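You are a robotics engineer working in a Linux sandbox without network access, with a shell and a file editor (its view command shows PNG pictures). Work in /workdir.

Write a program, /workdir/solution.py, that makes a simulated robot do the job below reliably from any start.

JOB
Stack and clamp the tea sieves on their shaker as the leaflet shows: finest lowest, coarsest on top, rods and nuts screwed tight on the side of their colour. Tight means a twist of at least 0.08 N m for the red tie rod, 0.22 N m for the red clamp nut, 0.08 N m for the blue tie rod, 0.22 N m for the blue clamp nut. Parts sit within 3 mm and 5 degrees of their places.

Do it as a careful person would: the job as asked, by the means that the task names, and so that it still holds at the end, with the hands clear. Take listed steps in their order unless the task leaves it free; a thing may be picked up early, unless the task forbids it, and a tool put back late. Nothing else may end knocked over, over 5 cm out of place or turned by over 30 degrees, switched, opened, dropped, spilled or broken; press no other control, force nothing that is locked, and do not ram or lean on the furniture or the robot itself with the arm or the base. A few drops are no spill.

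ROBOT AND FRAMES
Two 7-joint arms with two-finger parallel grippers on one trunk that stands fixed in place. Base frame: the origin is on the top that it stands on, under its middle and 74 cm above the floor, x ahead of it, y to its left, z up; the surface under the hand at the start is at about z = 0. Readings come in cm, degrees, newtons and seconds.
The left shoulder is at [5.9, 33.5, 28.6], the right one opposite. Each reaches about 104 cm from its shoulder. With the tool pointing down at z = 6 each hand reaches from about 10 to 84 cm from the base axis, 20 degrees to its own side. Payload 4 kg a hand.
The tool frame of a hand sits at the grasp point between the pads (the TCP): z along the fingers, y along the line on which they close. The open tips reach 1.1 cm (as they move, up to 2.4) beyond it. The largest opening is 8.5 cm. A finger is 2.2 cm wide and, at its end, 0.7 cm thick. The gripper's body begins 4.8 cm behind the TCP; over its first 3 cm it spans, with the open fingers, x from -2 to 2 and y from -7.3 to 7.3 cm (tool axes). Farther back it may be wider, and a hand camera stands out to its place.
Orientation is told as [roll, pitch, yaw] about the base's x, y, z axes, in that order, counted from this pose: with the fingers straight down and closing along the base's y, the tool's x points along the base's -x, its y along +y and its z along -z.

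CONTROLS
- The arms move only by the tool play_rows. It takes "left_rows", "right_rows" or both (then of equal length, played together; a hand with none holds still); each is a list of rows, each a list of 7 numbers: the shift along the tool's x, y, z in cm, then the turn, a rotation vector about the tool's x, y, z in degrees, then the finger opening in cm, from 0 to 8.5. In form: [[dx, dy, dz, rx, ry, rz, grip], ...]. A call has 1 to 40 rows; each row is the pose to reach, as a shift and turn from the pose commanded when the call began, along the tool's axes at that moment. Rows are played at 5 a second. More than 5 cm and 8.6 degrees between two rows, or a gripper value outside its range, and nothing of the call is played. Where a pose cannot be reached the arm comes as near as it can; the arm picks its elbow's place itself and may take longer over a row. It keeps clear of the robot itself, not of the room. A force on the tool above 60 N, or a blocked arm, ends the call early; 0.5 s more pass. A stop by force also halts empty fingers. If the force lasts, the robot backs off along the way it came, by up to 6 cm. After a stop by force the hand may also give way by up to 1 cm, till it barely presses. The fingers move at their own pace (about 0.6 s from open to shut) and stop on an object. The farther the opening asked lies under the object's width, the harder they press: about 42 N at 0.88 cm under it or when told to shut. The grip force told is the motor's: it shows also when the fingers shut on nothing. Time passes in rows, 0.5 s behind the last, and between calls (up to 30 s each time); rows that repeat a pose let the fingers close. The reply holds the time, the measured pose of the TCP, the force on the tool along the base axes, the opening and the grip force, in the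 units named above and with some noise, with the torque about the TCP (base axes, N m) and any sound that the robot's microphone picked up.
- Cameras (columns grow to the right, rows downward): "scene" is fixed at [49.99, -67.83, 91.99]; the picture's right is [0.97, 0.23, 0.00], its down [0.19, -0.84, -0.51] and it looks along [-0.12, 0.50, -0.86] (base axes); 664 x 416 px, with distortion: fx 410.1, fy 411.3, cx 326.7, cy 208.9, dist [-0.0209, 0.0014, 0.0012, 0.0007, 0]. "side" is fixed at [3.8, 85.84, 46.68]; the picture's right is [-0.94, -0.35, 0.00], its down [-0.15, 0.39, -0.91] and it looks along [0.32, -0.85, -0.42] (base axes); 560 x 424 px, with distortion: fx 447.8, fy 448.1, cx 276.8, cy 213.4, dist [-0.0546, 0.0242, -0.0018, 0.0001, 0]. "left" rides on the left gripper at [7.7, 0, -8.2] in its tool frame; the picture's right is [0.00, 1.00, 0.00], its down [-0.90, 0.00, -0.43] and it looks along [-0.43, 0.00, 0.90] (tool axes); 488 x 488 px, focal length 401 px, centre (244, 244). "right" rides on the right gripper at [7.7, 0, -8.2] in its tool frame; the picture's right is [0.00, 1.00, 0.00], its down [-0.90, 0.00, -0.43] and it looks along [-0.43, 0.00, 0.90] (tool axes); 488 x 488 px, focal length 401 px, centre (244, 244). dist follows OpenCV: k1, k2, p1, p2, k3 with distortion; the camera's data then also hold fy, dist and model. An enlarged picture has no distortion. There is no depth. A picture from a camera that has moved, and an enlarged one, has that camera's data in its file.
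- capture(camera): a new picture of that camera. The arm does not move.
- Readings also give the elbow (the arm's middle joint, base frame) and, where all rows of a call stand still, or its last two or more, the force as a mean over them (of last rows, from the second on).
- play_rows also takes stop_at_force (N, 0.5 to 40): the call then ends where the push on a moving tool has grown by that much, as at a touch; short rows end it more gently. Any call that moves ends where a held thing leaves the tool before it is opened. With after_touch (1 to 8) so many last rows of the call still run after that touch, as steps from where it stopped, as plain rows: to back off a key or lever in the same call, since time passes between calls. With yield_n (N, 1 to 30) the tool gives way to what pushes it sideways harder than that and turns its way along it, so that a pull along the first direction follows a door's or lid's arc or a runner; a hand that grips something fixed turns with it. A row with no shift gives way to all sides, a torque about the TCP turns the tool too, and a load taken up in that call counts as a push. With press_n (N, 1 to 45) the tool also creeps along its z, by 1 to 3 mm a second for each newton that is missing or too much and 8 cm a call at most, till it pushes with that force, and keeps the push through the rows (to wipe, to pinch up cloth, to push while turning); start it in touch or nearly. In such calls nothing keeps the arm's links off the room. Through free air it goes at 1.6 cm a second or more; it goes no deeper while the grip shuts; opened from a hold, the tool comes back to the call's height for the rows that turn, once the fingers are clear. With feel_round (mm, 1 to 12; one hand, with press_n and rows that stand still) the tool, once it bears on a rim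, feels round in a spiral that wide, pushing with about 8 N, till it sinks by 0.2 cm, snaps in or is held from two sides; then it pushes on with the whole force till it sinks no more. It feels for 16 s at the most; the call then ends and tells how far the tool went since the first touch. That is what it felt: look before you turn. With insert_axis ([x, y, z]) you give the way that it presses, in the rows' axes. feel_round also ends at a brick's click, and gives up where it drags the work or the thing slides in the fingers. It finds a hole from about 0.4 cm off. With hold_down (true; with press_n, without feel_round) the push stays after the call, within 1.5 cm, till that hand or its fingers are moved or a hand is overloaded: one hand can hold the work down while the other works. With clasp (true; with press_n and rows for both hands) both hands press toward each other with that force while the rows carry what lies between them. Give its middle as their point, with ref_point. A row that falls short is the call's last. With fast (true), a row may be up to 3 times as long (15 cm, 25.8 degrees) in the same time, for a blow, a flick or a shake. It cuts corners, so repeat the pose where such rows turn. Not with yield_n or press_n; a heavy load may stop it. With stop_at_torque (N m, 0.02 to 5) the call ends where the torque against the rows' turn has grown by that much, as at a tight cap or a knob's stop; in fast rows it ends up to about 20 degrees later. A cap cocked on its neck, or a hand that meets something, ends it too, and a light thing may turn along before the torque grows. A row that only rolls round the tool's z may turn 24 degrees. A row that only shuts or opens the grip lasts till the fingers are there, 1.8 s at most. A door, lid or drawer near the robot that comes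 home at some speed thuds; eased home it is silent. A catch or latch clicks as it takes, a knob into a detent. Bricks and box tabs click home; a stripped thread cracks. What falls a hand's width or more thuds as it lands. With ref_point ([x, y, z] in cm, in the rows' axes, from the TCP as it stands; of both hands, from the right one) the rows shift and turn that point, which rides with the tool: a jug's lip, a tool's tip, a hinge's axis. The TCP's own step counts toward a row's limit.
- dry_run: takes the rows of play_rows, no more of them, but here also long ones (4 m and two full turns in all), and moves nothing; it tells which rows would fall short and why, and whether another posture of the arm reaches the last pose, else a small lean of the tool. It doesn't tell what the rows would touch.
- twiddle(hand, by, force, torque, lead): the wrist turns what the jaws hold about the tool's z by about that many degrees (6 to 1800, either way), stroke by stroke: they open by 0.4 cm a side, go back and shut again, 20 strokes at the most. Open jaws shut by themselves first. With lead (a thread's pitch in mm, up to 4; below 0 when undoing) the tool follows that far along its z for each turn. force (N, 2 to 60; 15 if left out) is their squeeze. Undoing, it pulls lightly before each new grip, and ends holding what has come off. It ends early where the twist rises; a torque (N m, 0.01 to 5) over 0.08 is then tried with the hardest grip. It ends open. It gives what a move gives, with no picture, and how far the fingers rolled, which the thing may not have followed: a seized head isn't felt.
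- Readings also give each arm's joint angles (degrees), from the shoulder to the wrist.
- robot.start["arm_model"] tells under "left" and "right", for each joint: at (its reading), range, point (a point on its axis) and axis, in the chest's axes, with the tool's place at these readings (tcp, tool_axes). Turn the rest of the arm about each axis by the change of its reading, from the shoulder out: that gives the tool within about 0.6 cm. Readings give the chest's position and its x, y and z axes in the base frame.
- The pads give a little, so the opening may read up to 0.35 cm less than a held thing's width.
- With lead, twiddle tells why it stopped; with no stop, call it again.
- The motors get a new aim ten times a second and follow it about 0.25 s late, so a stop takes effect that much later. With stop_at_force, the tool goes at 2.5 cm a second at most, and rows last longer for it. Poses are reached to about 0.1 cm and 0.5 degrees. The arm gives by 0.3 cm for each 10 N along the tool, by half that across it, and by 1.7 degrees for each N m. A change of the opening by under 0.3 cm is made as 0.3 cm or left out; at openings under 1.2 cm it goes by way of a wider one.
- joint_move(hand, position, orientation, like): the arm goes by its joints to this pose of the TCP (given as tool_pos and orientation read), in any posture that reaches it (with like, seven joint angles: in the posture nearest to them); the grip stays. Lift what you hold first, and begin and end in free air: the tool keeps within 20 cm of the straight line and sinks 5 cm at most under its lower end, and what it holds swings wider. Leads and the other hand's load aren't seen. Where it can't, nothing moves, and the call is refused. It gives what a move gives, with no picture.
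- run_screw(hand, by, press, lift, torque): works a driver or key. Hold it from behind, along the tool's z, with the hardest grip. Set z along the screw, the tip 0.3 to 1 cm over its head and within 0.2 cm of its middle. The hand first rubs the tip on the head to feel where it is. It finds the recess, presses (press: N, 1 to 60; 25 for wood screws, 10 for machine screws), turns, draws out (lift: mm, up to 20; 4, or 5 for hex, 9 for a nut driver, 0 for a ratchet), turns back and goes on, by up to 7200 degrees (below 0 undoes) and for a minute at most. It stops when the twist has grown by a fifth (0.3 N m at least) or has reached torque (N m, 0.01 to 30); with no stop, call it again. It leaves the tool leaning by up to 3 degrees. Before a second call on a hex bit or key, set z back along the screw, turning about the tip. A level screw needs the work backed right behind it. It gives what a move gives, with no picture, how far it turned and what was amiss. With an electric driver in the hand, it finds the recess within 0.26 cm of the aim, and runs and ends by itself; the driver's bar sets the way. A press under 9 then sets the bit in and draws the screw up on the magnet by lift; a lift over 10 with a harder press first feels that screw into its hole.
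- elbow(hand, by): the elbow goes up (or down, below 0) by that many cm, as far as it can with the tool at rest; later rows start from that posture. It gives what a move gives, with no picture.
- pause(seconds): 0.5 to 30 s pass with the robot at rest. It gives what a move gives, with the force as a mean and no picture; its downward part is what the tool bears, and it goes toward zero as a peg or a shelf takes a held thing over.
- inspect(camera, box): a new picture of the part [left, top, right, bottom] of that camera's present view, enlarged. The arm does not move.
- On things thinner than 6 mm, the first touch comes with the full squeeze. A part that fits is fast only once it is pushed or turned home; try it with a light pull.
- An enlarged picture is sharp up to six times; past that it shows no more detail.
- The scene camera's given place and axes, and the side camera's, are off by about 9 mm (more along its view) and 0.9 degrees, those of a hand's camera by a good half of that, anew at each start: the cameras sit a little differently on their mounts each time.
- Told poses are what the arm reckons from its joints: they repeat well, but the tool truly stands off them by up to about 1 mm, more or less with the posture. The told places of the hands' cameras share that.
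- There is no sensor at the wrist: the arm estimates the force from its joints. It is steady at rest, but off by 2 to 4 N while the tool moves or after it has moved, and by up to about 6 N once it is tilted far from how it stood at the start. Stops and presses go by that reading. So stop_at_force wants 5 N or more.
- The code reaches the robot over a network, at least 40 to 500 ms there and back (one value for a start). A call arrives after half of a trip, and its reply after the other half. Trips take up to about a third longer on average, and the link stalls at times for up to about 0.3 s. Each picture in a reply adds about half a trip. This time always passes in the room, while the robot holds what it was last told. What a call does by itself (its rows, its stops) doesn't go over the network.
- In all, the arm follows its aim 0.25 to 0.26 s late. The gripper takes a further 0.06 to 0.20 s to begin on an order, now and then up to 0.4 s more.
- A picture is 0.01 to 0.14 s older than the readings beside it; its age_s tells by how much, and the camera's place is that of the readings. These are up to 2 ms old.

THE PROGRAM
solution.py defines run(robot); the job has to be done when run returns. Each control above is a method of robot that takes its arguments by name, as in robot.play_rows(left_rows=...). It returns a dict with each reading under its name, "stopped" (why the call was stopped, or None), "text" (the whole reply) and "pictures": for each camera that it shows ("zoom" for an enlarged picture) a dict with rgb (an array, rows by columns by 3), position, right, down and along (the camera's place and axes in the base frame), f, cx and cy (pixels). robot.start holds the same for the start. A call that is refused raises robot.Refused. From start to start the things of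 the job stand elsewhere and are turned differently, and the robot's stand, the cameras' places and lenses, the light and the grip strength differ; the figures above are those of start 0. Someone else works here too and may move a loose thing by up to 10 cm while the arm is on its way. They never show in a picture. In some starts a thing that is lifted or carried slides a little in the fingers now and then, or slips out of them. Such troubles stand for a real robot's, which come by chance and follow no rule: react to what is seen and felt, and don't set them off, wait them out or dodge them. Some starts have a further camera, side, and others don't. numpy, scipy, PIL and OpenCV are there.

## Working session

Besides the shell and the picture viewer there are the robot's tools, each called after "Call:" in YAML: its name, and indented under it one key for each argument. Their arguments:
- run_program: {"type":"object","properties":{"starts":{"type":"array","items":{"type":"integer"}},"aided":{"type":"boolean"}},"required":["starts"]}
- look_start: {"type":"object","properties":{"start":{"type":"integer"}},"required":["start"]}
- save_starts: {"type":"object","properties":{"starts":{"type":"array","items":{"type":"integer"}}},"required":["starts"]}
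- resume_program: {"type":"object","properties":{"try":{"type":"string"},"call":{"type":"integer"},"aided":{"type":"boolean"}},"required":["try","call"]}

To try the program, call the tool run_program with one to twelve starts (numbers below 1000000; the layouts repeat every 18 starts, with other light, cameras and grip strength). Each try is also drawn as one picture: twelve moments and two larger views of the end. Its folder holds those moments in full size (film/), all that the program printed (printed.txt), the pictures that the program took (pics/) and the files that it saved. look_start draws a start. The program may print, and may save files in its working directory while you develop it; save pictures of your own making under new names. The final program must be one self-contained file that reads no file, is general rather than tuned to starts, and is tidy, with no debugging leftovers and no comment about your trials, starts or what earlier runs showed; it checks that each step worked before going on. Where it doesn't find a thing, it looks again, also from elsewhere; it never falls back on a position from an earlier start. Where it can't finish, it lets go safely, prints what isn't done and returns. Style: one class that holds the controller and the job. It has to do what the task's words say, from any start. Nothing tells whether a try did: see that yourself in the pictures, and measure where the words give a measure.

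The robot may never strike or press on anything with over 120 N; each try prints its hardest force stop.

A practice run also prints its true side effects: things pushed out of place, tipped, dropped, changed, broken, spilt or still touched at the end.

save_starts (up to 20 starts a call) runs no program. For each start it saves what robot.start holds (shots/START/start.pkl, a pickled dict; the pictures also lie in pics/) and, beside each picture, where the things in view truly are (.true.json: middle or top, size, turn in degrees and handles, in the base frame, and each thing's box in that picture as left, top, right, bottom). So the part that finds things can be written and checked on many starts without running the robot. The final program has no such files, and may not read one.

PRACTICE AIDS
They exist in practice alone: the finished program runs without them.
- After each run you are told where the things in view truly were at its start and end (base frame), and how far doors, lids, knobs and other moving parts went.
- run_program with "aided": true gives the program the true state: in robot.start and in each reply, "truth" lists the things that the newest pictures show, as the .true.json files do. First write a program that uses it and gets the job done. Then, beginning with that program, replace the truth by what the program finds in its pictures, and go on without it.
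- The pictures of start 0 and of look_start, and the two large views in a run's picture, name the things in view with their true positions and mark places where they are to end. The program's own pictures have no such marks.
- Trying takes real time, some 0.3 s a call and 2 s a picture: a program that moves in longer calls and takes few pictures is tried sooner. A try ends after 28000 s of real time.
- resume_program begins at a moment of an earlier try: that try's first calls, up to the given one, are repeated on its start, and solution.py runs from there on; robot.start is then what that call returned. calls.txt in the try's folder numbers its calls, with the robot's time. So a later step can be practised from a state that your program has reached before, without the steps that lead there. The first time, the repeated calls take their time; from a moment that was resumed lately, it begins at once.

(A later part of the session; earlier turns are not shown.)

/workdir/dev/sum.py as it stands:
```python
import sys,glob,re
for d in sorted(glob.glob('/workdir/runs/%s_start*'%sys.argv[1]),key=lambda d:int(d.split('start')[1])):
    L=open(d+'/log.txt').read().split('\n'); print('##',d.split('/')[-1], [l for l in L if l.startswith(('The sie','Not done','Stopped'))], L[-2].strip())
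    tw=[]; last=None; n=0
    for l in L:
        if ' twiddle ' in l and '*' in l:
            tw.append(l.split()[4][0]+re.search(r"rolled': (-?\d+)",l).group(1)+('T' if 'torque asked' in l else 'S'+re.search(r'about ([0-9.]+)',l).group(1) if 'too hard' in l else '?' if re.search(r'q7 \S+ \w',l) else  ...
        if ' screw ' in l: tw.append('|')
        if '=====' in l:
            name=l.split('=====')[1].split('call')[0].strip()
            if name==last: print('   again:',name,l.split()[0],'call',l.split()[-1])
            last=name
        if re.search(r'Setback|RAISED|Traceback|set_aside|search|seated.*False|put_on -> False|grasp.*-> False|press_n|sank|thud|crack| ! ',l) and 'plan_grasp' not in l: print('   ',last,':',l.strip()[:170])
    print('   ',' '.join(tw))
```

Call:
run_program:
  starts: [120,121,122,123,124,125,126,127,128,129,130,131]

```text
start 120: the program ran to its end; ended at 2135 s after 762 calls; force stops 0; side effects: none; picture: runs/028_start120/film.png
truly, at the start (base frame, cm): steel receiver pan middle [18.9, -11.8, 1.3], turned 29.0 degrees; purple test sieve middle [39.8, 18.4, 1.3], turned 0.0 degrees; blue test sieve middle [16.8, 2.0, 1.3], turned 96.0 degrees; green test sieve middle [44.6, 32.3, 1.3], turned 72.0 degrees; yellow test sieve middle [13.3, 16.5, 1.3], turned 60.0 degrees; orange test sieve middle [27.7, 14.5, 1.3], turned 28.0 degrees; red test sieve middle [23.2, 34.1, 1.3], turned 123.0 degrees; sieve lid middle [59.7, 15.4, 1.4], turned -42.0 degrees; clamp bar middle [46.7, -36.1, 0.6], turned 92.0 degrees; rubber buffer middle [47.3, -13.2, 0.6], turned 58.0 degrees; brass washer middle [25.9, -36.0, 2.0], turned -85.0 degrees; rubber buffer middle [49.1, -22.7, 0.6], turned 119.0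 degrees; brass washer middle [26.4, -42.0, 2.0], turned -85.0 degrees; red tie rod middle [33.9, -47.4, 10.1], turned -85.0 degrees; blue tie rod middle [34.4, -53.4, 10.1], turned -85.0 degrees; red clamp nut middle [12.5, -22.9, 0.8], turned -106.0 degrees
truly, at the end (base frame, cm): steel receiver pan middle [34.5, -15.1, 6.2], turned 125.0 degrees; purple test sieve middle [34.5, -15.1, 8.1], turned 61.0 degrees; blue test sieve middle [34.5, -15.0, 10.0], turned 65.0 degrees; green test sieve middle [34.5, -15.0, 11.9], turned 105.0 degrees; yellow test sieve middle [34.5, -15.1, 13.8], turned 12.0 degrees; orange test sieve middle [34.4, -15.1, 15.7], turned 108.0 degrees; red test sieve middle [34.5, -15.0, 17.6], turned -28.0 degrees; sieve lid middle [34.5, -15.0, 19.6], turned 169.0 degrees; clamp bar middle [34.4, -15.0, 19.8], turned -90.0 degrees; rubber buffer middle [34.5, -22.0, 21.0], turned -27.0 degrees; brass washer middle [34.4, -22.0, 21.8], turned -60.0 degrees; rubber buffer middle [34.4, -7.9, 21.0], turned 8.0 degrees; brass washer middle [34.4, -7.9, 21.8], turned -17.0 degrees; red tie rod middle [34.5, -8.0, 14.2], turned 3.0 degrees; blue tie rod middle [34.5, -22.0, 14.2], turned -20.0 degrees; red clamp nut middle [34.5, -8.0, 22.8], turned 31.0 degrees

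start 121: the program ran to its end; ended at 2202 s after 796 calls; force stops 0; side effects: none; picture: runs/028_start121/film.png
truly, at the start (base frame, cm): steel receiver pan middle [53.4, -5.6, 1.3], turned 156.0 degrees; purple test sieve middle [28.9, 4.6, 1.3], turned -30.0 degrees; blue test sieve middle [18.4, -20.3, 1.3], turned -64.0 degrees; green test sieve middle [33.8, 18.6, 1.3], turned 87.0 degrees; yellow test sieve middle [19.3, -9.4, 1.3], turned -4.0 degrees; orange test sieve middle [36.8, -7.4, 1.3], turned -46.0 degrees; red test sieve middle [14.6, 11.5, 1.3], turned 135.0 degrees; sieve lid middle [55.6, 10.6, 1.4], turned 18.0 degrees; clamp bar middle [20.6, -70.2, 0.6], turned -155.0 degrees; rubber buffer middle [20.8, -42.0, 0.6], turned 65.0 degrees; brass washer middle [30.6, -42.2, 2.0], turned -85.0 degrees; rubber buffer middle [36.3, -49.0, 1.6], turned 119.0 degrees; brass washer middle [31.1, -48.2, 2.0], turned -85.0 degrees; red tie rod middle [38.6, -53.5, 10.1], turned -85.0 degrees; blue tie rod middle [39.2, -59.5, 10.1], turned -85.0 degrees; red clamp nut middle [50.0, -35.5, 0.8], turned 58.0 degrees
truly, at the end (base frame, cm): steel receiver pan middle [34.4, -25.0, 6.2], turned 108.0 degrees; purple test sieve middle [34.5, -25.0, 8.1], turned -67.0 degrees; blue test sieve middle [34.4, -25.0, 10.0], turned -79.0 degrees; green test sieve middle [34.4, -24.9, 11.9], turned 57.0 degrees; yellow test sieve middle [34.4, -25.0, 13.8], turned -35.0 degrees; orange test sieve middle [34.4, -25.0, 15.7], turned -57.0 degrees; red test sieve middle [34.4, -25.0, 17.6], turned 87.0 degrees; sieve lid middle [34.5, -25.0, 19.6], turned -4.0 degrees; clamp bar middle [34.5, -24.9, 19.8], turned 90.0 degrees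; rubber buffer middle [34.4, -17.9, 21.0], turned 123.0 degrees; brass washer middle [34.4, -17.9, 21.8], turned -6.0 degrees; rubber buffer middle [34.5, -32.0, 21.0], turned 91.0 degrees; brass washer middle [34.4, -32.0, 21.8], turned -50.0 degrees; red tie rod middle [34.5, -18.0, 14.2], turned -9.0 degrees; blue tie rod middle [34.5, -32.0, 14.2], turned -48.0 degrees; red clamp nut middle [34.5, -18.0, 22.8], turned 84.0 degrees

start 122: the program ran to its end; ended at 2114 s after 778 calls; force stops 0; side effects: none; picture: runs/028_start122/film.png
truly, at the start (base frame, cm): steel receiver pan middle [50.8, -4.6, 1.3], turned 114.0 degrees; purple test sieve middle [24.5, 30.8, 1.3], turned 100.0 degrees; blue test sieve middle [17.3, -11.6, 1.3], turned -121.0 degrees; green test sieve middle [39.9, 31.2, 1.3], turned 7.0 degrees; yellow test sieve middle [15.1, 7.6, 1.3], turned 10.0 degrees; orange test sieve middle [33.3, 6.1, 1.3], turned -34.0 degrees; red test sieve middle [27.5, 18.5, 1.3], turned -97.0 degrees; sieve lid middle [51.5, 14.2, 1.4], turned -51.0 degrees; clamp bar middle [48.1, -22.4, 0.6], turned 78.0 degrees; rubber buffer middle [14.1, -59.6, 0.6], turned -124.0 degrees; brass washer middle [26.5, -33.5, 2.0], turned -90.0 degrees; rubber buffer middle [41.7, -37.1, 0.6], turned -130.0 degrees; brass washer middle [26.5, -39.5, 2.0], turned -90.0 degrees; red tie rod middle [33.5, -45.5, 10.1], turned -90.0 degrees; blue tie rod middle [33.5, -51.5, 10.1], turned -90.0 degrees; red clamp nut middle [52.7, -35.5, 0.8], turned -98.0 degrees
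truly, at the end (base frame, cm): steel receiver pan middle [34.5, -15.0, 6.2], turned -1.0 degrees; purple test sieve middle [34.5, -15.0, 8.1], turned 77.0 degrees; blue test sieve middle [34.5, -15.0, 10.0], turned -82.0 degrees; green test sieve middle [34.5, -15.0, 11.9], turned -22.0 degrees; yellow test sieve middle [34.4, -15.0, 13.8], turned -38.0 degrees; orange test sieve middle [34.4, -14.9, 15.7], turned -22.0 degrees; red test sieve middle [34.4, -14.9, 17.6], turned -93.0 degrees; sieve lid middle [34.5, -14.9, 19.6], turned -102.0 degrees; clamp bar middle [34.5, -14.9, 19.8], turned 90.0 degrees; rubber buffer middle [34.4, -21.9, 21.0], turned 8.0 degrees; brass washer middle [34.5, -7.9, 21.8], turned -44.0 degrees; brass washer middle [34.4, -22.0, 21.8], turned -58.0 degrees; red tie rod middle [34.5, -8.0, 14.2], turned 0.0 degrees; blue tie rod middle [34.5, -22.0, 14.2], turned -39.0 degrees; red clamp nut middle [34.5, -8.0, 22.8], turned -56.0 degrees; blue clamp nut middle [34.5, -22.0, 22.8], turned 47.0 degrees

start 123: the program ran to its end; ended at 2143 s after 791 calls; force stops 0; side effects: none; picture: runs/028_start123/film.png
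truly, at the start (base frame, cm): steel receiver pan middle [46.8, 8.6, 1.3], turned -87.0 degrees; purple test sieve middle [31.8, 14.4, 1.3], turned -62.0 degrees; blue test sieve middle [12.9, -4.7, 1.3], turned 95.0 degrees; green test sieve middle [35.7, 27.1, 1.3], turned 147.0 degrees; yellow test sieve middle [11.3, 15.9, 1.3], turned -131.0 degrees; orange test sieve middle [32.8, 3.0, 1.3], turned -48.0 degrees; red test sieve middle [20.5, 29.3, 1.3], turned -170.0 degrees; sieve lid middle [57.3, 22.6, 1.4], turned 97.0 degrees; clamp bar middle [45.0, -42.0, 0.6], turned -87.0 degrees; rubber buffer middle [39.7, -48.0, 0.6], turned 24.0 degrees; brass washer middle [22.4, -36.8, 2.0], turned -83.0 degrees; rubber buffer middle [52.9, -50.2, 0.6], turned 174.0 degrees; brass washer middle [23.1, -42.8, 2.0], turned -83.0 degrees; red tie rod middle [30.8, -47.9, 10.1], turned -83.0 degrees; blue tie rod middle [31.5, -53.8, 10.1], turned -83.0 degrees; red clamp nut middle [38.6, -36.8, 0.8], turned -17.0 degrees
truly, at the end (base frame, cm): steel receiver pan middle [34.5, -15.0, 6.2], turned -92.0 degrees; purple test sieve middle [34.4, -15.0, 8.1], turned -60.0 degrees; blue test sieve middle [34.5, -15.0, 10.0], turned 94.0 degrees; green test sieve middle [34.4, -15.0, 11.9], turned 124.0 degrees; yellow test sieve middle [34.4, -15.0, 13.8], turned -179.0 degrees; orange test sieve middle [34.4, -15.0, 15.7], turned -45.0 degrees; red test sieve middle [34.4, -15.0, 17.6], turned 126.0 degrees; sieve lid middle [34.4, -15.0, 19.6], turned 128.0 degrees; clamp bar middle [34.4, -14.9, 19.8], turned 90.0 degrees; rubber buffer middle [34.5, -22.0, 21.0], turned 110.0 degrees; brass washer middle [34.5, -7.9, 21.8], turned -24.0 degrees; rubber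 buffer middle [34.5, -7.9, 21.0], turned -49.0 degrees; brass washer middle [34.4, -22.0, 21.8], turned -51.0 degrees; red tie rod middle [34.5, -8.0, 14.2], turned 4.0 degrees; blue tie rod middle [34.5, -22.0, 14.2], turned -32.0 degrees; red clamp nut middle [34.5, -8.0, 22.8], turned -96.0 degrees

start 124: the program ran to its end; ended at 2442 s after 788 calls; force stops 0; side effects: none; picture: runs/028_start124/film.png
truly, at the start (base frame, cm): steel receiver pan middle [51.6, -4.9, 1.3], turned 3.0 degrees; purple test sieve middle [60.8, 41.1, 1.3], turned 164.0 degrees; blue test sieve middle [35.1, 24.6, 1.3], turned 171.0 degrees; green test sieve middle [30.2, 50.0, 1.3], turned 77.0 degrees; yellow test sieve middle [19.4, 35.2, 1.3], turned -26.0 degrees; orange test sieve middle [46.5, 23.4, 1.3], turned 140.0 degrees; red test sieve middle [19.0, 53.3, 1.3], turned 16.0 degrees; sieve lid middle [44.0, 38.3, 1.4], turned -72.0 degrees; clamp bar middle [44.3, -40.2, 0.6], turned 1.0 degrees; rubber buffer middle [41.4, -20.9, 0.6], turned 124.0 degrees; brass washer middle [26.2, -11.3, 2.0], turned -90.0 degrees; rubber buffer middle [40.7, -12.7, 0.6], turned -175.0 degrees; brass washer middle [26.2, -17.3, 2.0], turned -90.0 degrees; red tie rod middle [33.1, -23.3, 10.1], turned -90.0 degrees; blue tie rod middle [33.1, -29.3, 10.1], turned -90.0 degrees; red clamp nut middle [49.0, 7.0, 0.8], turned 80.0 degrees
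truly, at the end (base frame, cm): steel receiver pan middle [34.5, 5.0, 6.2], turned -109.0 degrees; purple test sieve middle [34.5, 5.0, 8.1], turned -13.0 degrees; blue test sieve middle [34.4, 5.0, 10.0], turned 155.0 degrees; green test sieve middle [34.4, 5.0, 11.9], turned 8.0 degrees; yellow test sieve middle [34.4, 5.0, 13.8], turned -152.0 degrees; orange test sieve middle [34.4, 5.1, 15.7], turned 170.0 degrees; red test sieve middle [34.4, 5.0, 17.6], turned -71.0 degrees; sieve lid middle [34.5, 5.1, 19.6], turned -100.0 degrees; clamp bar middle [34.5, 5.1, 19.8], turned 91.0 degrees; rubber buffer middle [34.5, 12.1, 21.0], turned 167.0 degrees; brass washer middle [34.4, -2.1, 21.8], turned -89.0 degrees; rubber buffer middle [34.5, -2.0, 21.0], turned -144.0 degrees; brass washer middle [34.5, 12.0, 21.8], turned -68.0 degrees; red tie rod middle [34.5, 12.0, 14.2], turned -76.0 degrees; blue tie rod middle [34.5, -2.0, 14.2], turned -54.0 degrees; red clamp nut middle [34.5, 12.0, 22.8], turned 39.0 degrees

start 125: the program ran to its end; ended at 2449 s after 781 calls; force stops 0; side effects: none; picture: runs/028_start125/film.png
truly, at the start (base frame, cm): steel receiver pan middle [48.6, -2.7, 1.3], turned 154.0 degrees; purple test sieve middle [34.0, 15.4, 1.3], turned -48.0 degrees; blue test sieve middle [14.6, -7.1, 1.3], turned 155.0 degrees; green test sieve middle [30.5, 28.0, 1.3], turned -69.0 degrees; yellow test sieve middle [22.2, 14.2, 1.3], turned -15.0 degrees; orange test sieve middle [35.8, 3.0, 1.3], turned -45.0 degrees; red test sieve middle [4.8, 20.3, 1.3], turned -51.0 degrees; sieve lid middle [47.9, 22.3, 1.4], turned -42.0 degrees; clamp bar middle [49.7, -19.3, 0.6], turned -114.0 degrees; rubber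 buffer middle [19.6, -29.4, 0.6], turned 18.0 degrees; brass washer middle [39.4, -37.7, 2.0], turned -104.0 degrees; rubber buffer middle [53.0, -37.2, 0.6], turned -22.0 degrees; brass washer middle [37.9, -43.5, 2.0], turned -104.0 degrees; red tie rod middle [43.3, -51.0, 10.1], turned -104.0 degrees; blue tie rod middle [41.9, -56.8, 10.1], turned -104.0 degrees; red clamp nut middle [27.6, -42.5, 0.8], turned -156.0 degrees
truly, at the end (base frame, cm): steel receiver pan middle [34.5, -15.0, 6.2], turned 44.0 degrees; purple test sieve middle [34.5, -15.1, 8.1], turned -45.0 degrees; blue test sieve middle [34.5, -15.0, 10.0], turned 171.0 degrees; green test sieve middle [34.5, -15.0, 11.9], turned -92.0 degrees; yellow test sieve middle [34.5, -15.0, 13.8], turned -53.0 degrees; orange test sieve middle [34.5, -15.1, 15.7], turned -39.0 degrees; red test sieve middle [34.4, -15.1, 17.6], turned 117.0 degrees; sieve lid middle [34.4, -15.1, 19.6], turned -57.0 degrees; clamp bar middle [34.6, -15.1, 19.8], turned -90.0 degrees; rubber buffer middle [34.5, -22.1, 21.0], turned 53.0 degrees; brass washer middle [34.5, -7.9, 21.8], turned -3.0 degrees; rubber buffer middle [34.5, -8.0, 21.0], turned -145.0 degrees; brass washer middle [34.5, -22.1, 21.8], turned -69.0 degrees; red tie rod middle [34.5, -8.0, 14.2], turned 5.0 degrees; blue tie rod middle [34.5, -22.0, 14.2], turned -50.0 degrees; red clamp nut middle [34.5, -8.0, 22.8], turned 145.0 degrees

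start 126: the program ran to its end; ended at 2360 s after 753 calls; force stops 0; side effects: none; picture: runs/028_start126/film.png
truly, at the start (base frame, cm): steel receiver pan middle [49.3, 12.1, 1.3], turned 22.0 degrees; purple test sieve middle [30.6, 16.5, 1.3], turned -61.0 degrees; blue test sieve middle [12.6, -16.7, 1.3], turned -77.0 degrees; green test sieve middle [46.9, 39.2, 1.3], turned 13.0 degrees; yellow test sieve middle [12.1, 15.2, 1.3], turned 90.0 degrees; orange test sieve middle [14.6, -0.4, 1.3], turned 48.0 degrees; red test sieve middle [23.3, 37.4, 1.3], turned 124.0 degrees; sieve lid middle [54.3, 25.0, 1.4], turned -168.0 degrees; clamp bar middle [54.0, -35.0, 0.6], turned 11.0 degrees; rubber buffer middle [21.4, -8.8, 0.6], turned 109.0 degrees; brass washer middle [27.2, -23.9, 2.0], turned -97.0 degrees; rubber buffer middle [45.6, -52.6, 0.6], turned 87.0 degrees; brass washer middle [26.5, -29.8, 2.0], turned -97.0 degrees; red tie rod middle [32.8, -36.6, 10.1], turned -97.0 degrees; blue tie rod middle [32.1, -42.6, 10.1], turned -97.0 degrees; red clamp nut middle [49.3, -19.5, 0.8], turned 146.0 degrees
truly, at the end (base frame, cm): steel receiver pan middle [34.5, -5.0, 6.2], turned -74.0 degrees; purple test sieve middle [34.5, -5.0, 8.1], turned -59.0 degrees; blue test sieve middle [34.5, -5.0, 10.0], turned -29.0 degrees; green test sieve middle [34.5, -5.0, 11.9], turned -30.0 degrees; yellow test sieve middle [34.5, -4.9, 13.8], turned 43.0 degrees; orange test sieve middle [34.5, -4.9, 15.7], turned 59.0 degrees; red test sieve middle [34.5, -4.9, 17.6], turned 75.0 degrees; sieve lid middle [34.5, -4.9, 19.6], turned 167.0 degrees; clamp bar middle [34.4, -4.9, 19.8], turned 90.0 degrees; rubber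 buffer middle [34.4, 2.1, 21.0], turned 57.0 degrees; brass washer middle [34.4, 2.0, 21.8], turned -80.0 degrees; rubber buffer middle [34.4, -11.9, 21.0], turned 170.0 degrees; brass washer middle [34.4, -12.0, 21.8], turned -77.0 degrees; red tie rod middle [34.5, 2.0, 14.2], turned 2.0 degrees; blue tie rod middle [34.5, -12.0, 14.2], turned -48.0 degrees; red clamp nut middle [34.5, 2.0, 22.8], turned -10.0 degrees

start 127: the program ran to its end; ended at 2120 s after 775 calls; force stops 0; side effects: none; picture: runs/028_start127/film.png
truly, at the start (base frame, cm): steel receiver pan middle [49.0, 28.8, 1.3], turned -122.0 degrees; purple test sieve middle [30.5, 32.9, 1.3], turned -14.0 degrees; blue test sieve middle [14.9, 13.8, 1.3], turned -16.0 degrees; green test sieve middle [41.7, 62.9, 1.3], turned 127.0 degrees; yellow test sieve middle [22.2, 46.6, 1.3], turned 18.0 degrees; orange test sieve middle [49.0, 7.5, 1.3], turned 139.0 degrees; red test sieve middle [9.0, 62.0, 1.3], turned -150.0 degrees; sieve lid middle [47.0, 49.8, 1.4], turned -142.0 degrees; clamp bar middle [47.5, -14.2, 0.6], turned 66.0 degrees; rubber buffer middle [35.5, -29.0, 0.6], turned 74.0 degrees; brass washer middle [25.2, -5.6, 2.0], turned -88.0 degrees; rubber buffer middle [15.2, -8.0, 0.6], turned 4.0 degrees; brass washer middle [25.3, -11.6, 2.0], turned -88.0 degrees; red tie rod middle [32.5, -17.4, 10.1], turned -88.0 degrees; blue tie rod middle [32.7, -23.4, 10.1], turned -88.0 degrees; red clamp nut middle [35.3, -1.6, 1.4], turned -23.0 degrees
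truly, at the end (base frame, cm): steel receiver pan middle [34.5, 15.0, 6.2], turned -20.0 degrees; purple test sieve middle [34.5, 15.0, 8.1], turned -75.0 degrees; blue test sieve middle [34.5, 15.0, 10.0], turned -64.0 degrees; green test sieve middle [34.5, 15.0, 11.9], turned 57.0 degrees; yellow test sieve middle [34.5, 15.0, 13.8], turned -61.0 degrees; orange test sieve middle [34.4, 15.0, 15.7], turned -111.0 degrees; red test sieve middle [34.5, 15.0, 17.6], turned 96.0 degrees; sieve lid middle [34.5, 15.0, 19.6], turned 167.0 degrees; clamp bar middle [34.5, 15.0, 19.8], turned -91.0 degrees; rubber buffer middle [34.6, 22.1, 21.0], turned -146.0 degrees; brass washer middle [34.6, 22.0, 21.8], turned -29.0 degrees; rubber buffer middle [34.4, 8.0, 21.0], turned 38.0 degrees; brass washer middle [34.5, 8.1, 21.8], turned -72.0 degrees; red tie rod middle [34.5, 22.0, 14.2], turned -73.0 degrees; blue tie rod middle [34.5, 8.0, 14.2], turned -46.0 degrees; red clamp nut middle [34.5, 22.0, 22.8], turned -107.0 degrees

start 128: the program ran to its end; ended at 2629 s after 873 calls; force stops 0; side effects: none; picture: runs/028_start128/film.png
truly, at the start (base frame, cm): steel receiver pan middle [38.8, 23.0, 1.3], turned -106.0 degrees; purple test sieve middle [44.0, 46.9, 1.3], turned -100.0 degrees; blue test sieve middle [21.3, 33.8, 1.3], turned -177.0 degrees; green test sieve middle [20.4, 21.7, 1.3], turned 178.0 degrees; yellow test sieve middle [17.6, 6.0, 1.3], turned -74.0 degrees; orange test sieve middle [50.0, 13.7, 1.3], turned 15.0 degrees; red test sieve middle [35.6, 34.4, 1.3], turned -12.0 degrees; sieve lid middle [53.8, 33.5, 1.4], turned -140.0 degrees; clamp bar middle [50.7, -13.0, 0.6], turned -75.0 degrees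; rubber buffer middle [8.5, -25.0, 0.6], turned -37.0 degrees; brass washer middle [28.9, -14.7, 2.0], turned -93.0 degrees; rubber buffer middle [43.1, -15.3, 0.6], turned -33.0 degrees; brass washer middle [28.5, -20.7, 2.0], turned -93.0 degrees; red tie rod middle [35.2, -27.1, 10.1], turned -93.0 degrees; blue tie rod middle [34.8, -33.1, 10.1], turned -93.0 degrees; red clamp nut middle [50.3, 4.2, 0.8], turned -127.0 degrees
truly, at the end (base frame, cm): steel receiver pan middle [34.5, 5.0, 6.2], turned -106.0 degrees; purple test sieve middle [34.4, 5.0, 8.1], turned -151.0 degrees; blue test sieve middle [34.4, 5.0, 10.0], turned 148.0 degrees; green test sieve middle [34.4, 5.0, 11.9], turned 135.0 degrees; yellow test sieve middle [34.4, 5.1, 13.8], turned -113.0 degrees; orange test sieve middle [34.4, 5.0, 15.7], turned 125.0 degrees; red test sieve middle [34.5, 5.0, 17.6], turned -45.0 degrees; sieve lid middle [34.5, 5.0, 19.6], turned -173.0 degrees; clamp bar middle [34.4, 5.0, 19.8], turned -91.0 degrees; rubber buffer middle [34.5, 12.1, 21.0], turned -12.0 degrees; brass washer middle [34.5, -2.1, 21.8], turned -47.0 degrees; rubber buffer middle [34.4, -2.1, 21.0], turned -2.0 degrees; brass washer middle [34.5, 12.1, 21.8], turned -37.0 degrees; red tie rod middle [34.5, 12.0, 14.2], turned -78.0 degrees; blue tie rod middle [34.5, -2.0, 14.2], turned -50.0 degrees; red clamp nut middle [34.5, 12.0, 22.8], turned -151.0 degrees

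start 129: the program ran to its end; ended at 2262 s after 798 calls; force stops 0; side effects: none; picture: runs/028_start129/film.png
truly, at the start (base frame, cm): steel receiver pan middle [55.7, 12.7, 1.3], turned -21.0 degrees; purple test sieve middle [35.0, 26.6, 1.3], turned -21.0 degrees; blue test sieve middle [15.1, 3.9, 1.3], turned 165.0 degrees; green test sieve middle [42.4, 42.3, 1.3], turned -121.0 degrees; yellow test sieve middle [21.8, 26.8, 1.3], turned 64.0 degrees; orange test sieve middle [33.1, 12.6, 1.3], turned 77.0 degrees; red test sieve middle [24.5, 39.1, 1.3], turned -107.0 degrees; sieve lid middle [53.7, 29.2, 1.4], turned 62.0 degrees; clamp bar middle [48.8, -7.1, 0.6], turned -103.0 degrees; rubber buffer middle [22.6, -5.2, 0.6], turned 117.0 degrees; brass washer middle [28.9, -21.2, 2.0], turned -85.0 degrees; rubber buffer middle [13.0, -7.9, 0.6], turned -150.0 degrees; brass washer middle [29.5, -27.2, 2.0], turned -85.0 degrees; red tie rod middle [37.0, -32.5, 10.1], turned -85.0 degrees; blue tie rod middle [37.5, -38.5, 10.1], turned -85.0 degrees; red clamp nut middle [19.6, -37.5, 0.8], turned 46.0 degrees
truly, at the end (base frame, cm): steel receiver pan middle [34.5, -5.0, 6.2], turned -117.0 degrees; purple test sieve middle [34.5, -5.1, 8.1], turned -159.0 degrees; blue test sieve middle [34.4, -5.0, 10.0], turned 134.0 degrees; green test sieve middle [34.4, -5.1, 11.9], turned -172.0 degrees; yellow test sieve middle [34.4, -5.0, 13.8], turned 123.0 degrees; orange test sieve middle [34.4, -5.1, 15.7], turned 80.0 degrees; red test sieve middle [34.5, -5.0, 17.6], turned -92.0 degrees; sieve lid middle [34.5, -5.0, 19.6], turned -33.0 degrees; clamp bar middle [34.5, -4.9, 19.8], turned -90.0 degrees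; rubber buffer middle [34.5, 2.1, 21.0], turned -168.0 degrees; rubber buffer middle [34.5, -11.9, 21.0], turned -161.0 degrees; brass washer middle [34.5, 2.1, 21.8], turned -86.0 degrees; red tie rod middle [34.5, 2.0, 14.2], turned 4.0 degrees; blue tie rod middle [34.5, -12.0, 14.2], turned -45.0 degrees; red clamp nut middle [34.5, 2.0, 22.8], turned 174.0 degrees; blue clamp nut middle [34.5, -12.0, 22.8], turned 107.0 degrees

start 130: the program ran to its end; ended at 2421 s after 813 calls; force stops 0; side effects: none; picture: runs/028_start130/film.png
truly, at the start (base frame, cm): steel receiver pan middle [56.4, 21.1, 1.3], turned -1.0 degrees; purple test sieve middle [36.0, 30.3, 1.3], turned -79.0 degrees; blue test sieve middle [15.4, 0.8, 1.3], turned -109.0 degrees; green test sieve middle [27.5, 45.3, 1.3], turned 136.0 degrees; yellow test sieve middle [21.4, 12.7, 1.3], turned 86.0 degrees; orange test sieve middle [32.1, 16.7, 1.3], turned 173.0 degrees; red test sieve middle [19.5, 31.3, 1.3], turned -103.0 degrees; sieve lid middle [54.4, 32.7, 1.4], turned -61.0 degrees; clamp bar middle [50.1, 1.3, 0.6], turned 86.0 degrees; rubber buffer middle [48.3, -43.1, 0.6], turned 112.0 degrees; brass washer middle [22.6, -25.9, 2.0], turned -92.0 degrees; rubber buffer middle [23.5, -38.6, 1.6], turned -109.0 degrees; brass washer middle [22.4, -31.9, 2.0], turned -92.0 degrees; red tie rod middle [29.3, -38.1, 10.1], turned -92.0 degrees; blue tie rod middle [29.1, -44.1, 10.1], turned -92.0 degrees; red clamp nut middle [47.4, 6.5, 1.1], turned 112.0 degrees
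truly, at the end (base frame, cm): steel receiver pan middle [34.5, -5.0, 6.2], turned -25.0 degrees; purple test sieve middle [34.5, -5.0, 8.1], turned -106.0 degrees; blue test sieve middle [34.5, -5.0, 10.0], turned -121.0 degrees; green test sieve middle [34.5, -5.0, 11.9], turned 72.0 degrees; yellow test sieve middle [34.5, -5.0, 13.8], turned 47.0 degrees; orange test sieve middle [34.4, -5.0, 15.7], turned 180.0 degrees; red test sieve middle [34.5, -5.0, 17.6], turned -158.0 degrees; sieve lid middle [34.5, -5.0, 19.6], turned -94.0 degrees; clamp bar middle [34.5, -5.0, 19.8], turned 90.0 degrees; rubber buffer middle [34.4, 2.0, 21.0], turned -155.0 degrees; brass washer middle [34.4, -12.0, 21.8], turned -170.0 degrees; rubber buffer middle [34.4, -12.0, 21.0], turned -62.0 degrees; brass washer middle [34.4, 2.1, 21.8], turned -48.0 degrees; red tie rod middle [34.5, 2.0, 14.2], turned -92.0 degrees; blue tie rod middle [34.5, -12.0, 14.2], turned -36.0 degrees; red clamp nut middle [34.5, 2.0, 22.8], turned 172.0 degrees

start 131: the program ran to its end; ended at 2170 s after 770 calls; force stops 0; side effects: none; picture: runs/028_start131/film.png
truly, at the start (base frame, cm): steel receiver pan middle [42.5, 26.0, 1.3], turned -14.0 degrees; purple test sieve middle [30.8, 28.8, 1.3], turned -45.0 degrees; blue test sieve middle [32.2, 17.9, 1.3], turned -178.0 degrees; green test sieve middle [30.7, 40.7, 1.3], turned -49.0 degrees; yellow test sieve middle [18.4, 18.0, 1.3], turned -22.0 degrees; orange test sieve middle [47.6, -2.0, 1.3], turned 119.0 degrees; red test sieve middle [17.9, 44.4, 1.3], turned 132.0 degrees; sieve lid middle [49.1, 39.4, 1.4], turned 132.0 degrees; clamp bar middle [38.3, -22.6, 0.6], turned -69.0 degrees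; rubber buffer middle [45.2, -37.0, 0.6], turned 106.0 degrees; brass washer middle [19.6, -21.8, 2.0], turned -87.0 degrees; rubber buffer middle [54.0, -30.0, 0.6], turned 58.0 degrees; brass washer middle [20.0, -27.8, 2.0], turned -87.0 degrees; red tie rod middle [27.3, -33.4, 10.1], turned -87.0 degrees; blue tie rod middle [27.7, -39.4, 10.1], turned -87.0 degrees; red clamp nut middle [12.2, 1.4, 0.8], turned 107.0 degrees
truly, at the end (base frame, cm): steel receiver pan middle [29.5, -0.1, 6.2], turned -47.0 degrees; purple test sieve middle [29.4, -0.1, 8.1], turned -61.0 degrees; blue test sieve middle [29.5, -0.1, 10.0], turned -176.0 degrees; green test sieve middle [29.4, 0.0, 11.9], turned -100.0 degrees; yellow test sieve middle [29.5, -0.1, 13.8], turned -62.0 degrees; orange test sieve middle [29.5, 0.0, 15.7], turned 8.0 degrees; red test sieve middle [29.5, -0.1, 17.6], turned 57.0 degrees; sieve lid middle [29.5, -0.1, 19.6], turned 94.0 degrees; clamp bar middle [29.6, 0.0, 19.8], turned 90.0 degrees; rubber buffer middle [29.6, -7.0, 21.0], turned 171.0 degrees; brass washer middle [29.5, 7.1, 21.8], turned -72.0 degrees; rubber buffer middle [29.5, 7.1, 21.0], turned 128.0 degrees; brass washer middle [29.5, -7.1, 21.8], turned -61.0 degrees; red tie rod middle [29.5, 7.0, 14.2], turned 17.0 degrees; blue tie rod middle [29.5, -7.0, 14.2], turned -23.0 degrees; red clamp nut middle [29.5, 7.0, 22.8], turned -23.0 degrees
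```

```bash
cd /workdir; cp -r src src_v5; python3 dev/sum.py 028 | grep -vE "again:|set_aside -> None|put_on -> False|RAISED" | cut -c1-200
```

```text
## 028_start120 ['The sieves are stacked and clamped.'] 2135 end; calls 762 pictures 144
    r880 r880 r379T r2T | r880 r880 r405T r13T | r880 r880 r140 | r870 r870 r160 | r140 | r140 | r140 | r140 | r124T r2T | r42T r11T | r11T r2T | r1T r11T |
## 028_start121 ['The sieves are stacked and clamped.'] 2201 end; calls 796 pictures 153
    blue sieve : Setback: the blue sieve has left the fingers
    blue sieve : 875 search blue sieve -> None
    nut of the blue rod : 1794 * 725 play_rows right [ 35.01 -32.09  25.49] F [0.6, 1.8, 1.6] gap 3.35 q7 -0.3 stopped in row 10 (right hand): it sank and bears again, or is held from two sides; t
    r880 r880 r379T r2T | r880 r870 r395T r2T | r870 r870 r160 | r870 r870 r160 | r140 | r140 | r140 | r140 | r114T r8T | r32T r2T | r8T r2T | r2T r2T |
## 028_start122 ['The sieves are stacked and clamped.'] 2114 end; calls 778 pictures 153
    red sieve : Setback: the red sieve has left the fingers
    red sieve : 1030 search red sieve -> None
    r880 r880 r400T r2T | r960 r900 r286T r2T | r880 r880 r140 | r870 r870 r160 | r140 | r140 | r140 | r140 | r113T r2T | r41T r2T | r23T r8T | r2T r2T |
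## 028_start123 ['The sieves are stacked and clamped.'] 2143 end; calls 791 pictures 153
    orange sieve : Setback: the orange sieve has left the fingers
    orange sieve : 986 search orange sieve -> None
    red sieve : Setback: the red sieve has left the fingers
    red sieve : 1111 search red sieve -> None
    r880 r880 r379T r2T | r880 r870 r395T r2T | r870 r880 r150 | r870 r870 r160 | r140 | r140 | r140 | r140 | r140 | r48T r2T | r1T r2T | r2T r2T |
## 028_start124 ['The sieves are stacked and clamped.'] 2442 end; calls 788 pictures 153
    lid : Setback: the lid has left the fingers
    lid : 1286 search lid -> None
    l950 l900 l287T l2T | r880 r930 r322T r2T | l950 l890 l90 | r940 r890 r90 | l140 | r140 | l140 | r140 | l68T l2T | r27T r2T | l2T l2T | r2T r2T |
## 028_start125 ['The sieves are stacked and clamped.'] 2449 end; calls 781 pictures 146
    r950 r890 r322T r17T | r960 r900 r312T r2T | r880 r880 r140 | r870 r870 r160 | r140 | r140 | r140 | r140 | r124T r2T | r22T r17T | r2T r11T | r22T r21T | r1T r2T | r22T r23T | r2T r2T | r23T r23T 
## 028_start126 ['The sieves are stacked and clamped.'] 2360 end; calls 753 pictures 140
    l940 l900 l312T l2T | r880 r880 r380T r2T | l940 l890 l90 | r880 r880 r140 | l140 | r140 | l140 | r140 | l125T l13T | r39T r11T | l2T l1T | r2T r11T |
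## 028_start127 ['The sieves are stacked and clamped.'] 2120 end; calls 775 pictures 152
    nut of the red rod : 1357 search nut of the red rod -> None
    l880 l950 l322T l2T | l950 l890 l296T l2T | l870 l870 l160 | l940 l900 l90 | l140 | l140 | l140 | l140 | l107T l2T | l17T l2T | l8T l2T | l2T l2T |
## 028_start128 ['The sieves are stacked and clamped.'] 2629 end; calls 873 pictures 175
    blue tie rod : Setback: the blue tie rod has left the fingers
    blue tie rod : 516 search blue tie rod -> None
    blue tie rod : Setback: the blue tie rod has left the fingers
    blue tie rod : 602 search blue tie rod -> None
    buffer of the red rod : Setback: the buffer of the red rod has left the fingers
    buffer of the red rod : 1588 search buffer of the red rod -> None
    washer of the blue rod : 1815 search washer of the blue rod -> None
    l950 l900 l286T l2T | r940 r900 r312T r2T | l950 l890 l90 | r940 r890 r90 | l140 | r140 | l140 | r140 | l67T l2T | r31T r2T | l2T l2T | r2T r2T |
## 028_start129 ['The sieves are stacked and clamped.'] 2262 end; calls 798 pictures 152
    lid : 1093 grasp lid <hand=left heading=351.00 pitch=0 rot=h-9 t0.0 size=w2.0 cost=0.44 gap=1.47> -> False
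    l940 l900 l311T l2T | r880 r880 r404T r2T | l940 l890 l90 | r870 r880 r150 | l140 | r140 | l140 | r140 | l124T l17T | r38T r2T | l2T l22T | r2T r2T |
## 028_start130 ['The sieves are stacked and clamped.'] 2421 end; calls 813 pictures 158
    red tie rod : 194 search red tie rod -> None
    green sieve : Setback: the green sieve has left the fingers
    green sieve : 929 search green sieve -> None
    clamp bar : 1323 grasp nut of the red rod <hand=left heading=180.00 pitch=0 rot=h180 t7.2 size=w1.0 cost=4.02 gap=0.15> -> False
    l940 l900 l312T l2T | r880 r880 r379T r2T | l940 l890 l90 | r880 r870 r150 | l140 | r140 | l140 | r140 | l113T l8T | r27T r2T | l2T l2T | r2T r2T |
## 028_start131 ['The sieves are stacked and clamped.'] 2170 end; calls 770 pictures 147
    lid : Setback: the lid has left the fingers
    lid : 1057 search lid -> None
    l950 l900 l312T l13T | r880 r880 r405T r2T | l950 l890 l90 | r870 r880 r150 | l140 | r140 | l140 | r140 | l124T l2T | r22T r11T | l2T l2T | r21T r23T | l11T l2T | r11T r23T |
```

```bash
cd /workdir; grep -ho "'heard': '[^']*'\|'the [a-z ]*leant[^']*'" runs/02[68]*/log.txt | sort | uniq -c; awk '$1>=1070 && $1<=1125' runs/028_start129/log.txt | cut -c1-200; echo; awk '$1>=1290 && $1<=1380' runs/028_start130/log.txt | cut -c1-200; echo; awk '$1>=1750 && $1<=1805' runs/028_start121/log.txt | cut -c1-200
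```

```text
  1074 stock [76] lid:[53.7 29.  -0.1]0.83
  1076 measure view#77 lid <[53.69 29.04 -0.12] lean[0.  0.1]> 0.00 0.80 -> <[53.79 29.02  0.01] lean[0. 0.] sh0.63>
  1076 plan_grasp lid -> <hand=left heading=351.00 pitch=0 rot=h-9 t0.0 size=w2.0 cost=0.44 gap=1.47>
  1084 measure view#78 lid <[53.79 29.02  0.01] lean[0. 0.]> 0.00 0.50 -> <[53.76 29.05  0.01] lean[-0.1  0.1] sh0.66>
  1093 grasp lid <hand=left heading=351.00 pitch=0 rot=h-9 t0.0 size=w2.0 cost=0.44 gap=1.47> -> False
  1093 plan_grasp lid -> <hand=left heading=27.00 pitch=0 rot=h27 t0.1 size=w2.0 cost=1.03 gap=1.46>
  1098 stock [79] lid:[59.  34.3 -0.1]0.83
  1098 plan_grasp lid -> <hand=left heading=117.00 pitch=0 rot=h117 t0.6 size=w2.0 cost=1.98 gap=1.33>
  1104 stock [80] lid:[59.  34.2 -0.1]0.83
  1105 measure view#81 lid <[59.   34.25 -0.13] lean[-0.4 -0.2]> 0.00 0.80 -> <[58.98 34.3   0.01] lean[-0.1 -0.1] sh0.71>
  1105 plan_grasp lid -> <hand=left heading=63.00 pitch=0 rot=h63 t0.1 size=w2.0 cost=1.87 gap=1.47>
  1114 measure view#82 lid <[58.98 34.3   0.01] lean[-0.1 -0.1]> 0.00 0.50 -> <[58.97 34.33  0.  ] lean[-0.1  0. ] sh0.71>
  1124 grasp lid <hand=left heading=63.00 pitch=0 rot=h63 t0.1 size=w2.0 cost=1.87 gap=1.47> -> True

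  1292 measure view#98 nut <[47.14  6.48  0.03] lean[-0.  -0.2]> 0.00 0.80 -> <[47.22  6.49  0.25] lean[ 0.1 -7.2] sh0.58>
  1292 plan_grasp nut of the red rod -> <hand=left heading=180.00 pitch=0 rot=h180 t7.2 size=w1.0 cost=4.02 gap=0.15>
  1313 measure view#99 nut <[47.22  6.49  0.25] lean[ 0.1 -7.2]> 0.00 0.50 -> <[47.85  6.49  0.39] lean[ -0.6 -25.3] sh0.70>
  1318 * 473 play_rows left [45.53  6.74  6.97] F [-1.7, 2.5, -0.9] gap 4.8 q7 113.3 stopped in row 2 (left hand): ASKED; the comm 
  1321 * 474 play_rows left [45.95  6.71  5.69] F [0.2, 2.8, 2.4] gap 4.8 q7 112.7 stopped in row 9 (left hand): ASKED; the comm 
  1323 grasp nut of the red rod <hand=left heading=180.00 pitch=0 rot=h180 t7.2 size=w1.0 cost=4.02 gap=0.15> -> False
  1323 plan_grasp nut of the red rod -> <hand=right heading=54.00 pitch=-8 rot=h53 t21.7 size=w1.0 cost=3.23 gap=0.46>
  1335 joint_move left [31.7, -2.4, 55.3, 90.6, 1.9, 91.0, -1.7] -> [11.7, -1.4, 36.3, 90.5, 0.7, 90.4, -0.6] 3.6 s
  1345 stock [100] clamp_bar:[50.   1.3 -0. ]0.83
  1347 measure view#101 nut <[47.06  6.41 -0.04] lean[-0.1 -0.1]> 0.00 0.80 -> <[47.69  6.55  0.55] lean[ -0.2 -26.5] sh0.73>
  1347 plan_grasp nut of the red rod -> <hand=right heading=54.00 pitch=-8 rot=h52 t22.7 size=w1.0 cost=3.32 gap=0.47>
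  1357 measure view#102 nut <[47.69  6.55  0.55] lean[ -0.2 -26.5]> 0.00 0.50 -> <[47.68  6.54  0.46] lean[ -0.4 -26.1] sh0.72>
  1367 grasp nut of the red rod <hand=right heading=54.00 pitch=-8 rot=h52 t22.7 size=w1.0 cost=3.32 gap=0.47> -> True
  1369 held view#103 True [0.05 0.   3.27] [-7.8 -0.1] sh0.75 gap 3.36 bias [-0.07  0.   -0.12]
  1369 plan_set_down -> (<[40. 15.  0.] lean[0. 0.]>,274.67,0)
  1377 held view#104 True [0.01 0.   3.3 ] [-7.5 -0.1] sh0.71 gap 3.36 bias [-0.08  0.03 -0.11]

  1751 measure_tip right -1 [ 34.97 -32.05  28.05] h-0 t19.1 -> [ 34.43 -32.04  23.3 ]
  1755 held view#143 True [ 0.56 -0.    2.55] [-19.2   0.2] sh0.73 gap 3.35 bias [-0.05 -0.07 -0.1 ]
  1762 held view#144 True [ 0.57 -0.01  2.55] [-19.3   0.3] sh0.73 gap 3.35 bias [-0.04 -0.08 -0.13]
  1765 line_up [-0.    0.05  0.93] -> [ 0.02 -0.04  0.04] tilt 0.6 moves 1
  1767 * 705 play_rows right [ 34.75 -32.09  25.99] F [0.7, 1.5, 1.8] gap 3.35 q7 -0.5 stopped in row 5 (right hand): ASKED; the com 
  1767 lower (22.8, 6) 0.60 off [ 0.03 -0.05] gap 3.35
  1768 * 706 play_rows right [ 34.76 -32.11  25.99] F [1.0, 1.6, 1.4] gap 3.35 q7 -0.5 stopped in row 3 (right hand): ASKED; the com 
  1768 lower (22.8, 8) 0.60 off [ 0.04 -0.07] gap 3.35
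  1769 held view#145 True [ 0.57 -0.01  2.54] [-19.3   0.3] sh0.73 gap 3.35 bias [-0.03 -0.06 -0.1 ]
  1774 held view#146 True [ 0.57 -0.01  2.54] [-19.3   0.3] sh0.73 gap 3.35 bias [-0.02 -0.06 -0.12]
  1776 held view#147 True [ 0.56 -0.01  2.55] [-19.3   0.3] sh0.74 gap 3.35 bias [-0.01 -0.06 -0.11]
  1786 line_up [ 0.06 -0.11  1.06] -> [-0.    0.07  0.05] tilt 0.6 moves 4
  1787 * 723 play_rows right [ 34.71 -32.    26.01] F [0.6, 1.4, 1.6] gap 3.35 q7 -0.7 stopped in row 5 (right hand): ASKED; the com 
  1787 lower (22.8, 6) 0.62 off [-0.01  0.04] gap 3.35
  1789 * 724 play_rows right [ 34.73 -32.    26.01] F [0.7, 1.2, 1.5] gap 3.35 q7 -0.7 stopped in row 3 (right hand): ASKED; the com 
  1789 lower (22.8, 8) 0.62 off [0.01 0.04] gap 3.35
  1794 * 725 play_rows right [ 35.01 -32.09  25.49] F [0.6, 1.8, 1.6] gap 3.35 q7 -0.3 stopped in row 10 (right hand): it sank and bears again, or is held from two sides; the commanded pose is now the
  1795 * 726 play_rows right [ 35.01 -32.09  25.49] F [0.0, 1.7, 1.6] gap 3.35 q7 -0.4 stopped in row 3 (right hand): ASKED; the com 
  1795 lower (22.8, 6) 0.10 off [ 0.3  -0.04] gap 3.35
  1798 put_on -> True
  1800 measure view#148 nut <[ 34.43 -32.04  22.8 ] lean[0. 0.]> 22.80 0.60 -> <[ 34.54 -32.06  22.81] lean[ 0. -0.] sh0.69>
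  1800 seated right nut of the blue rod -> True
```

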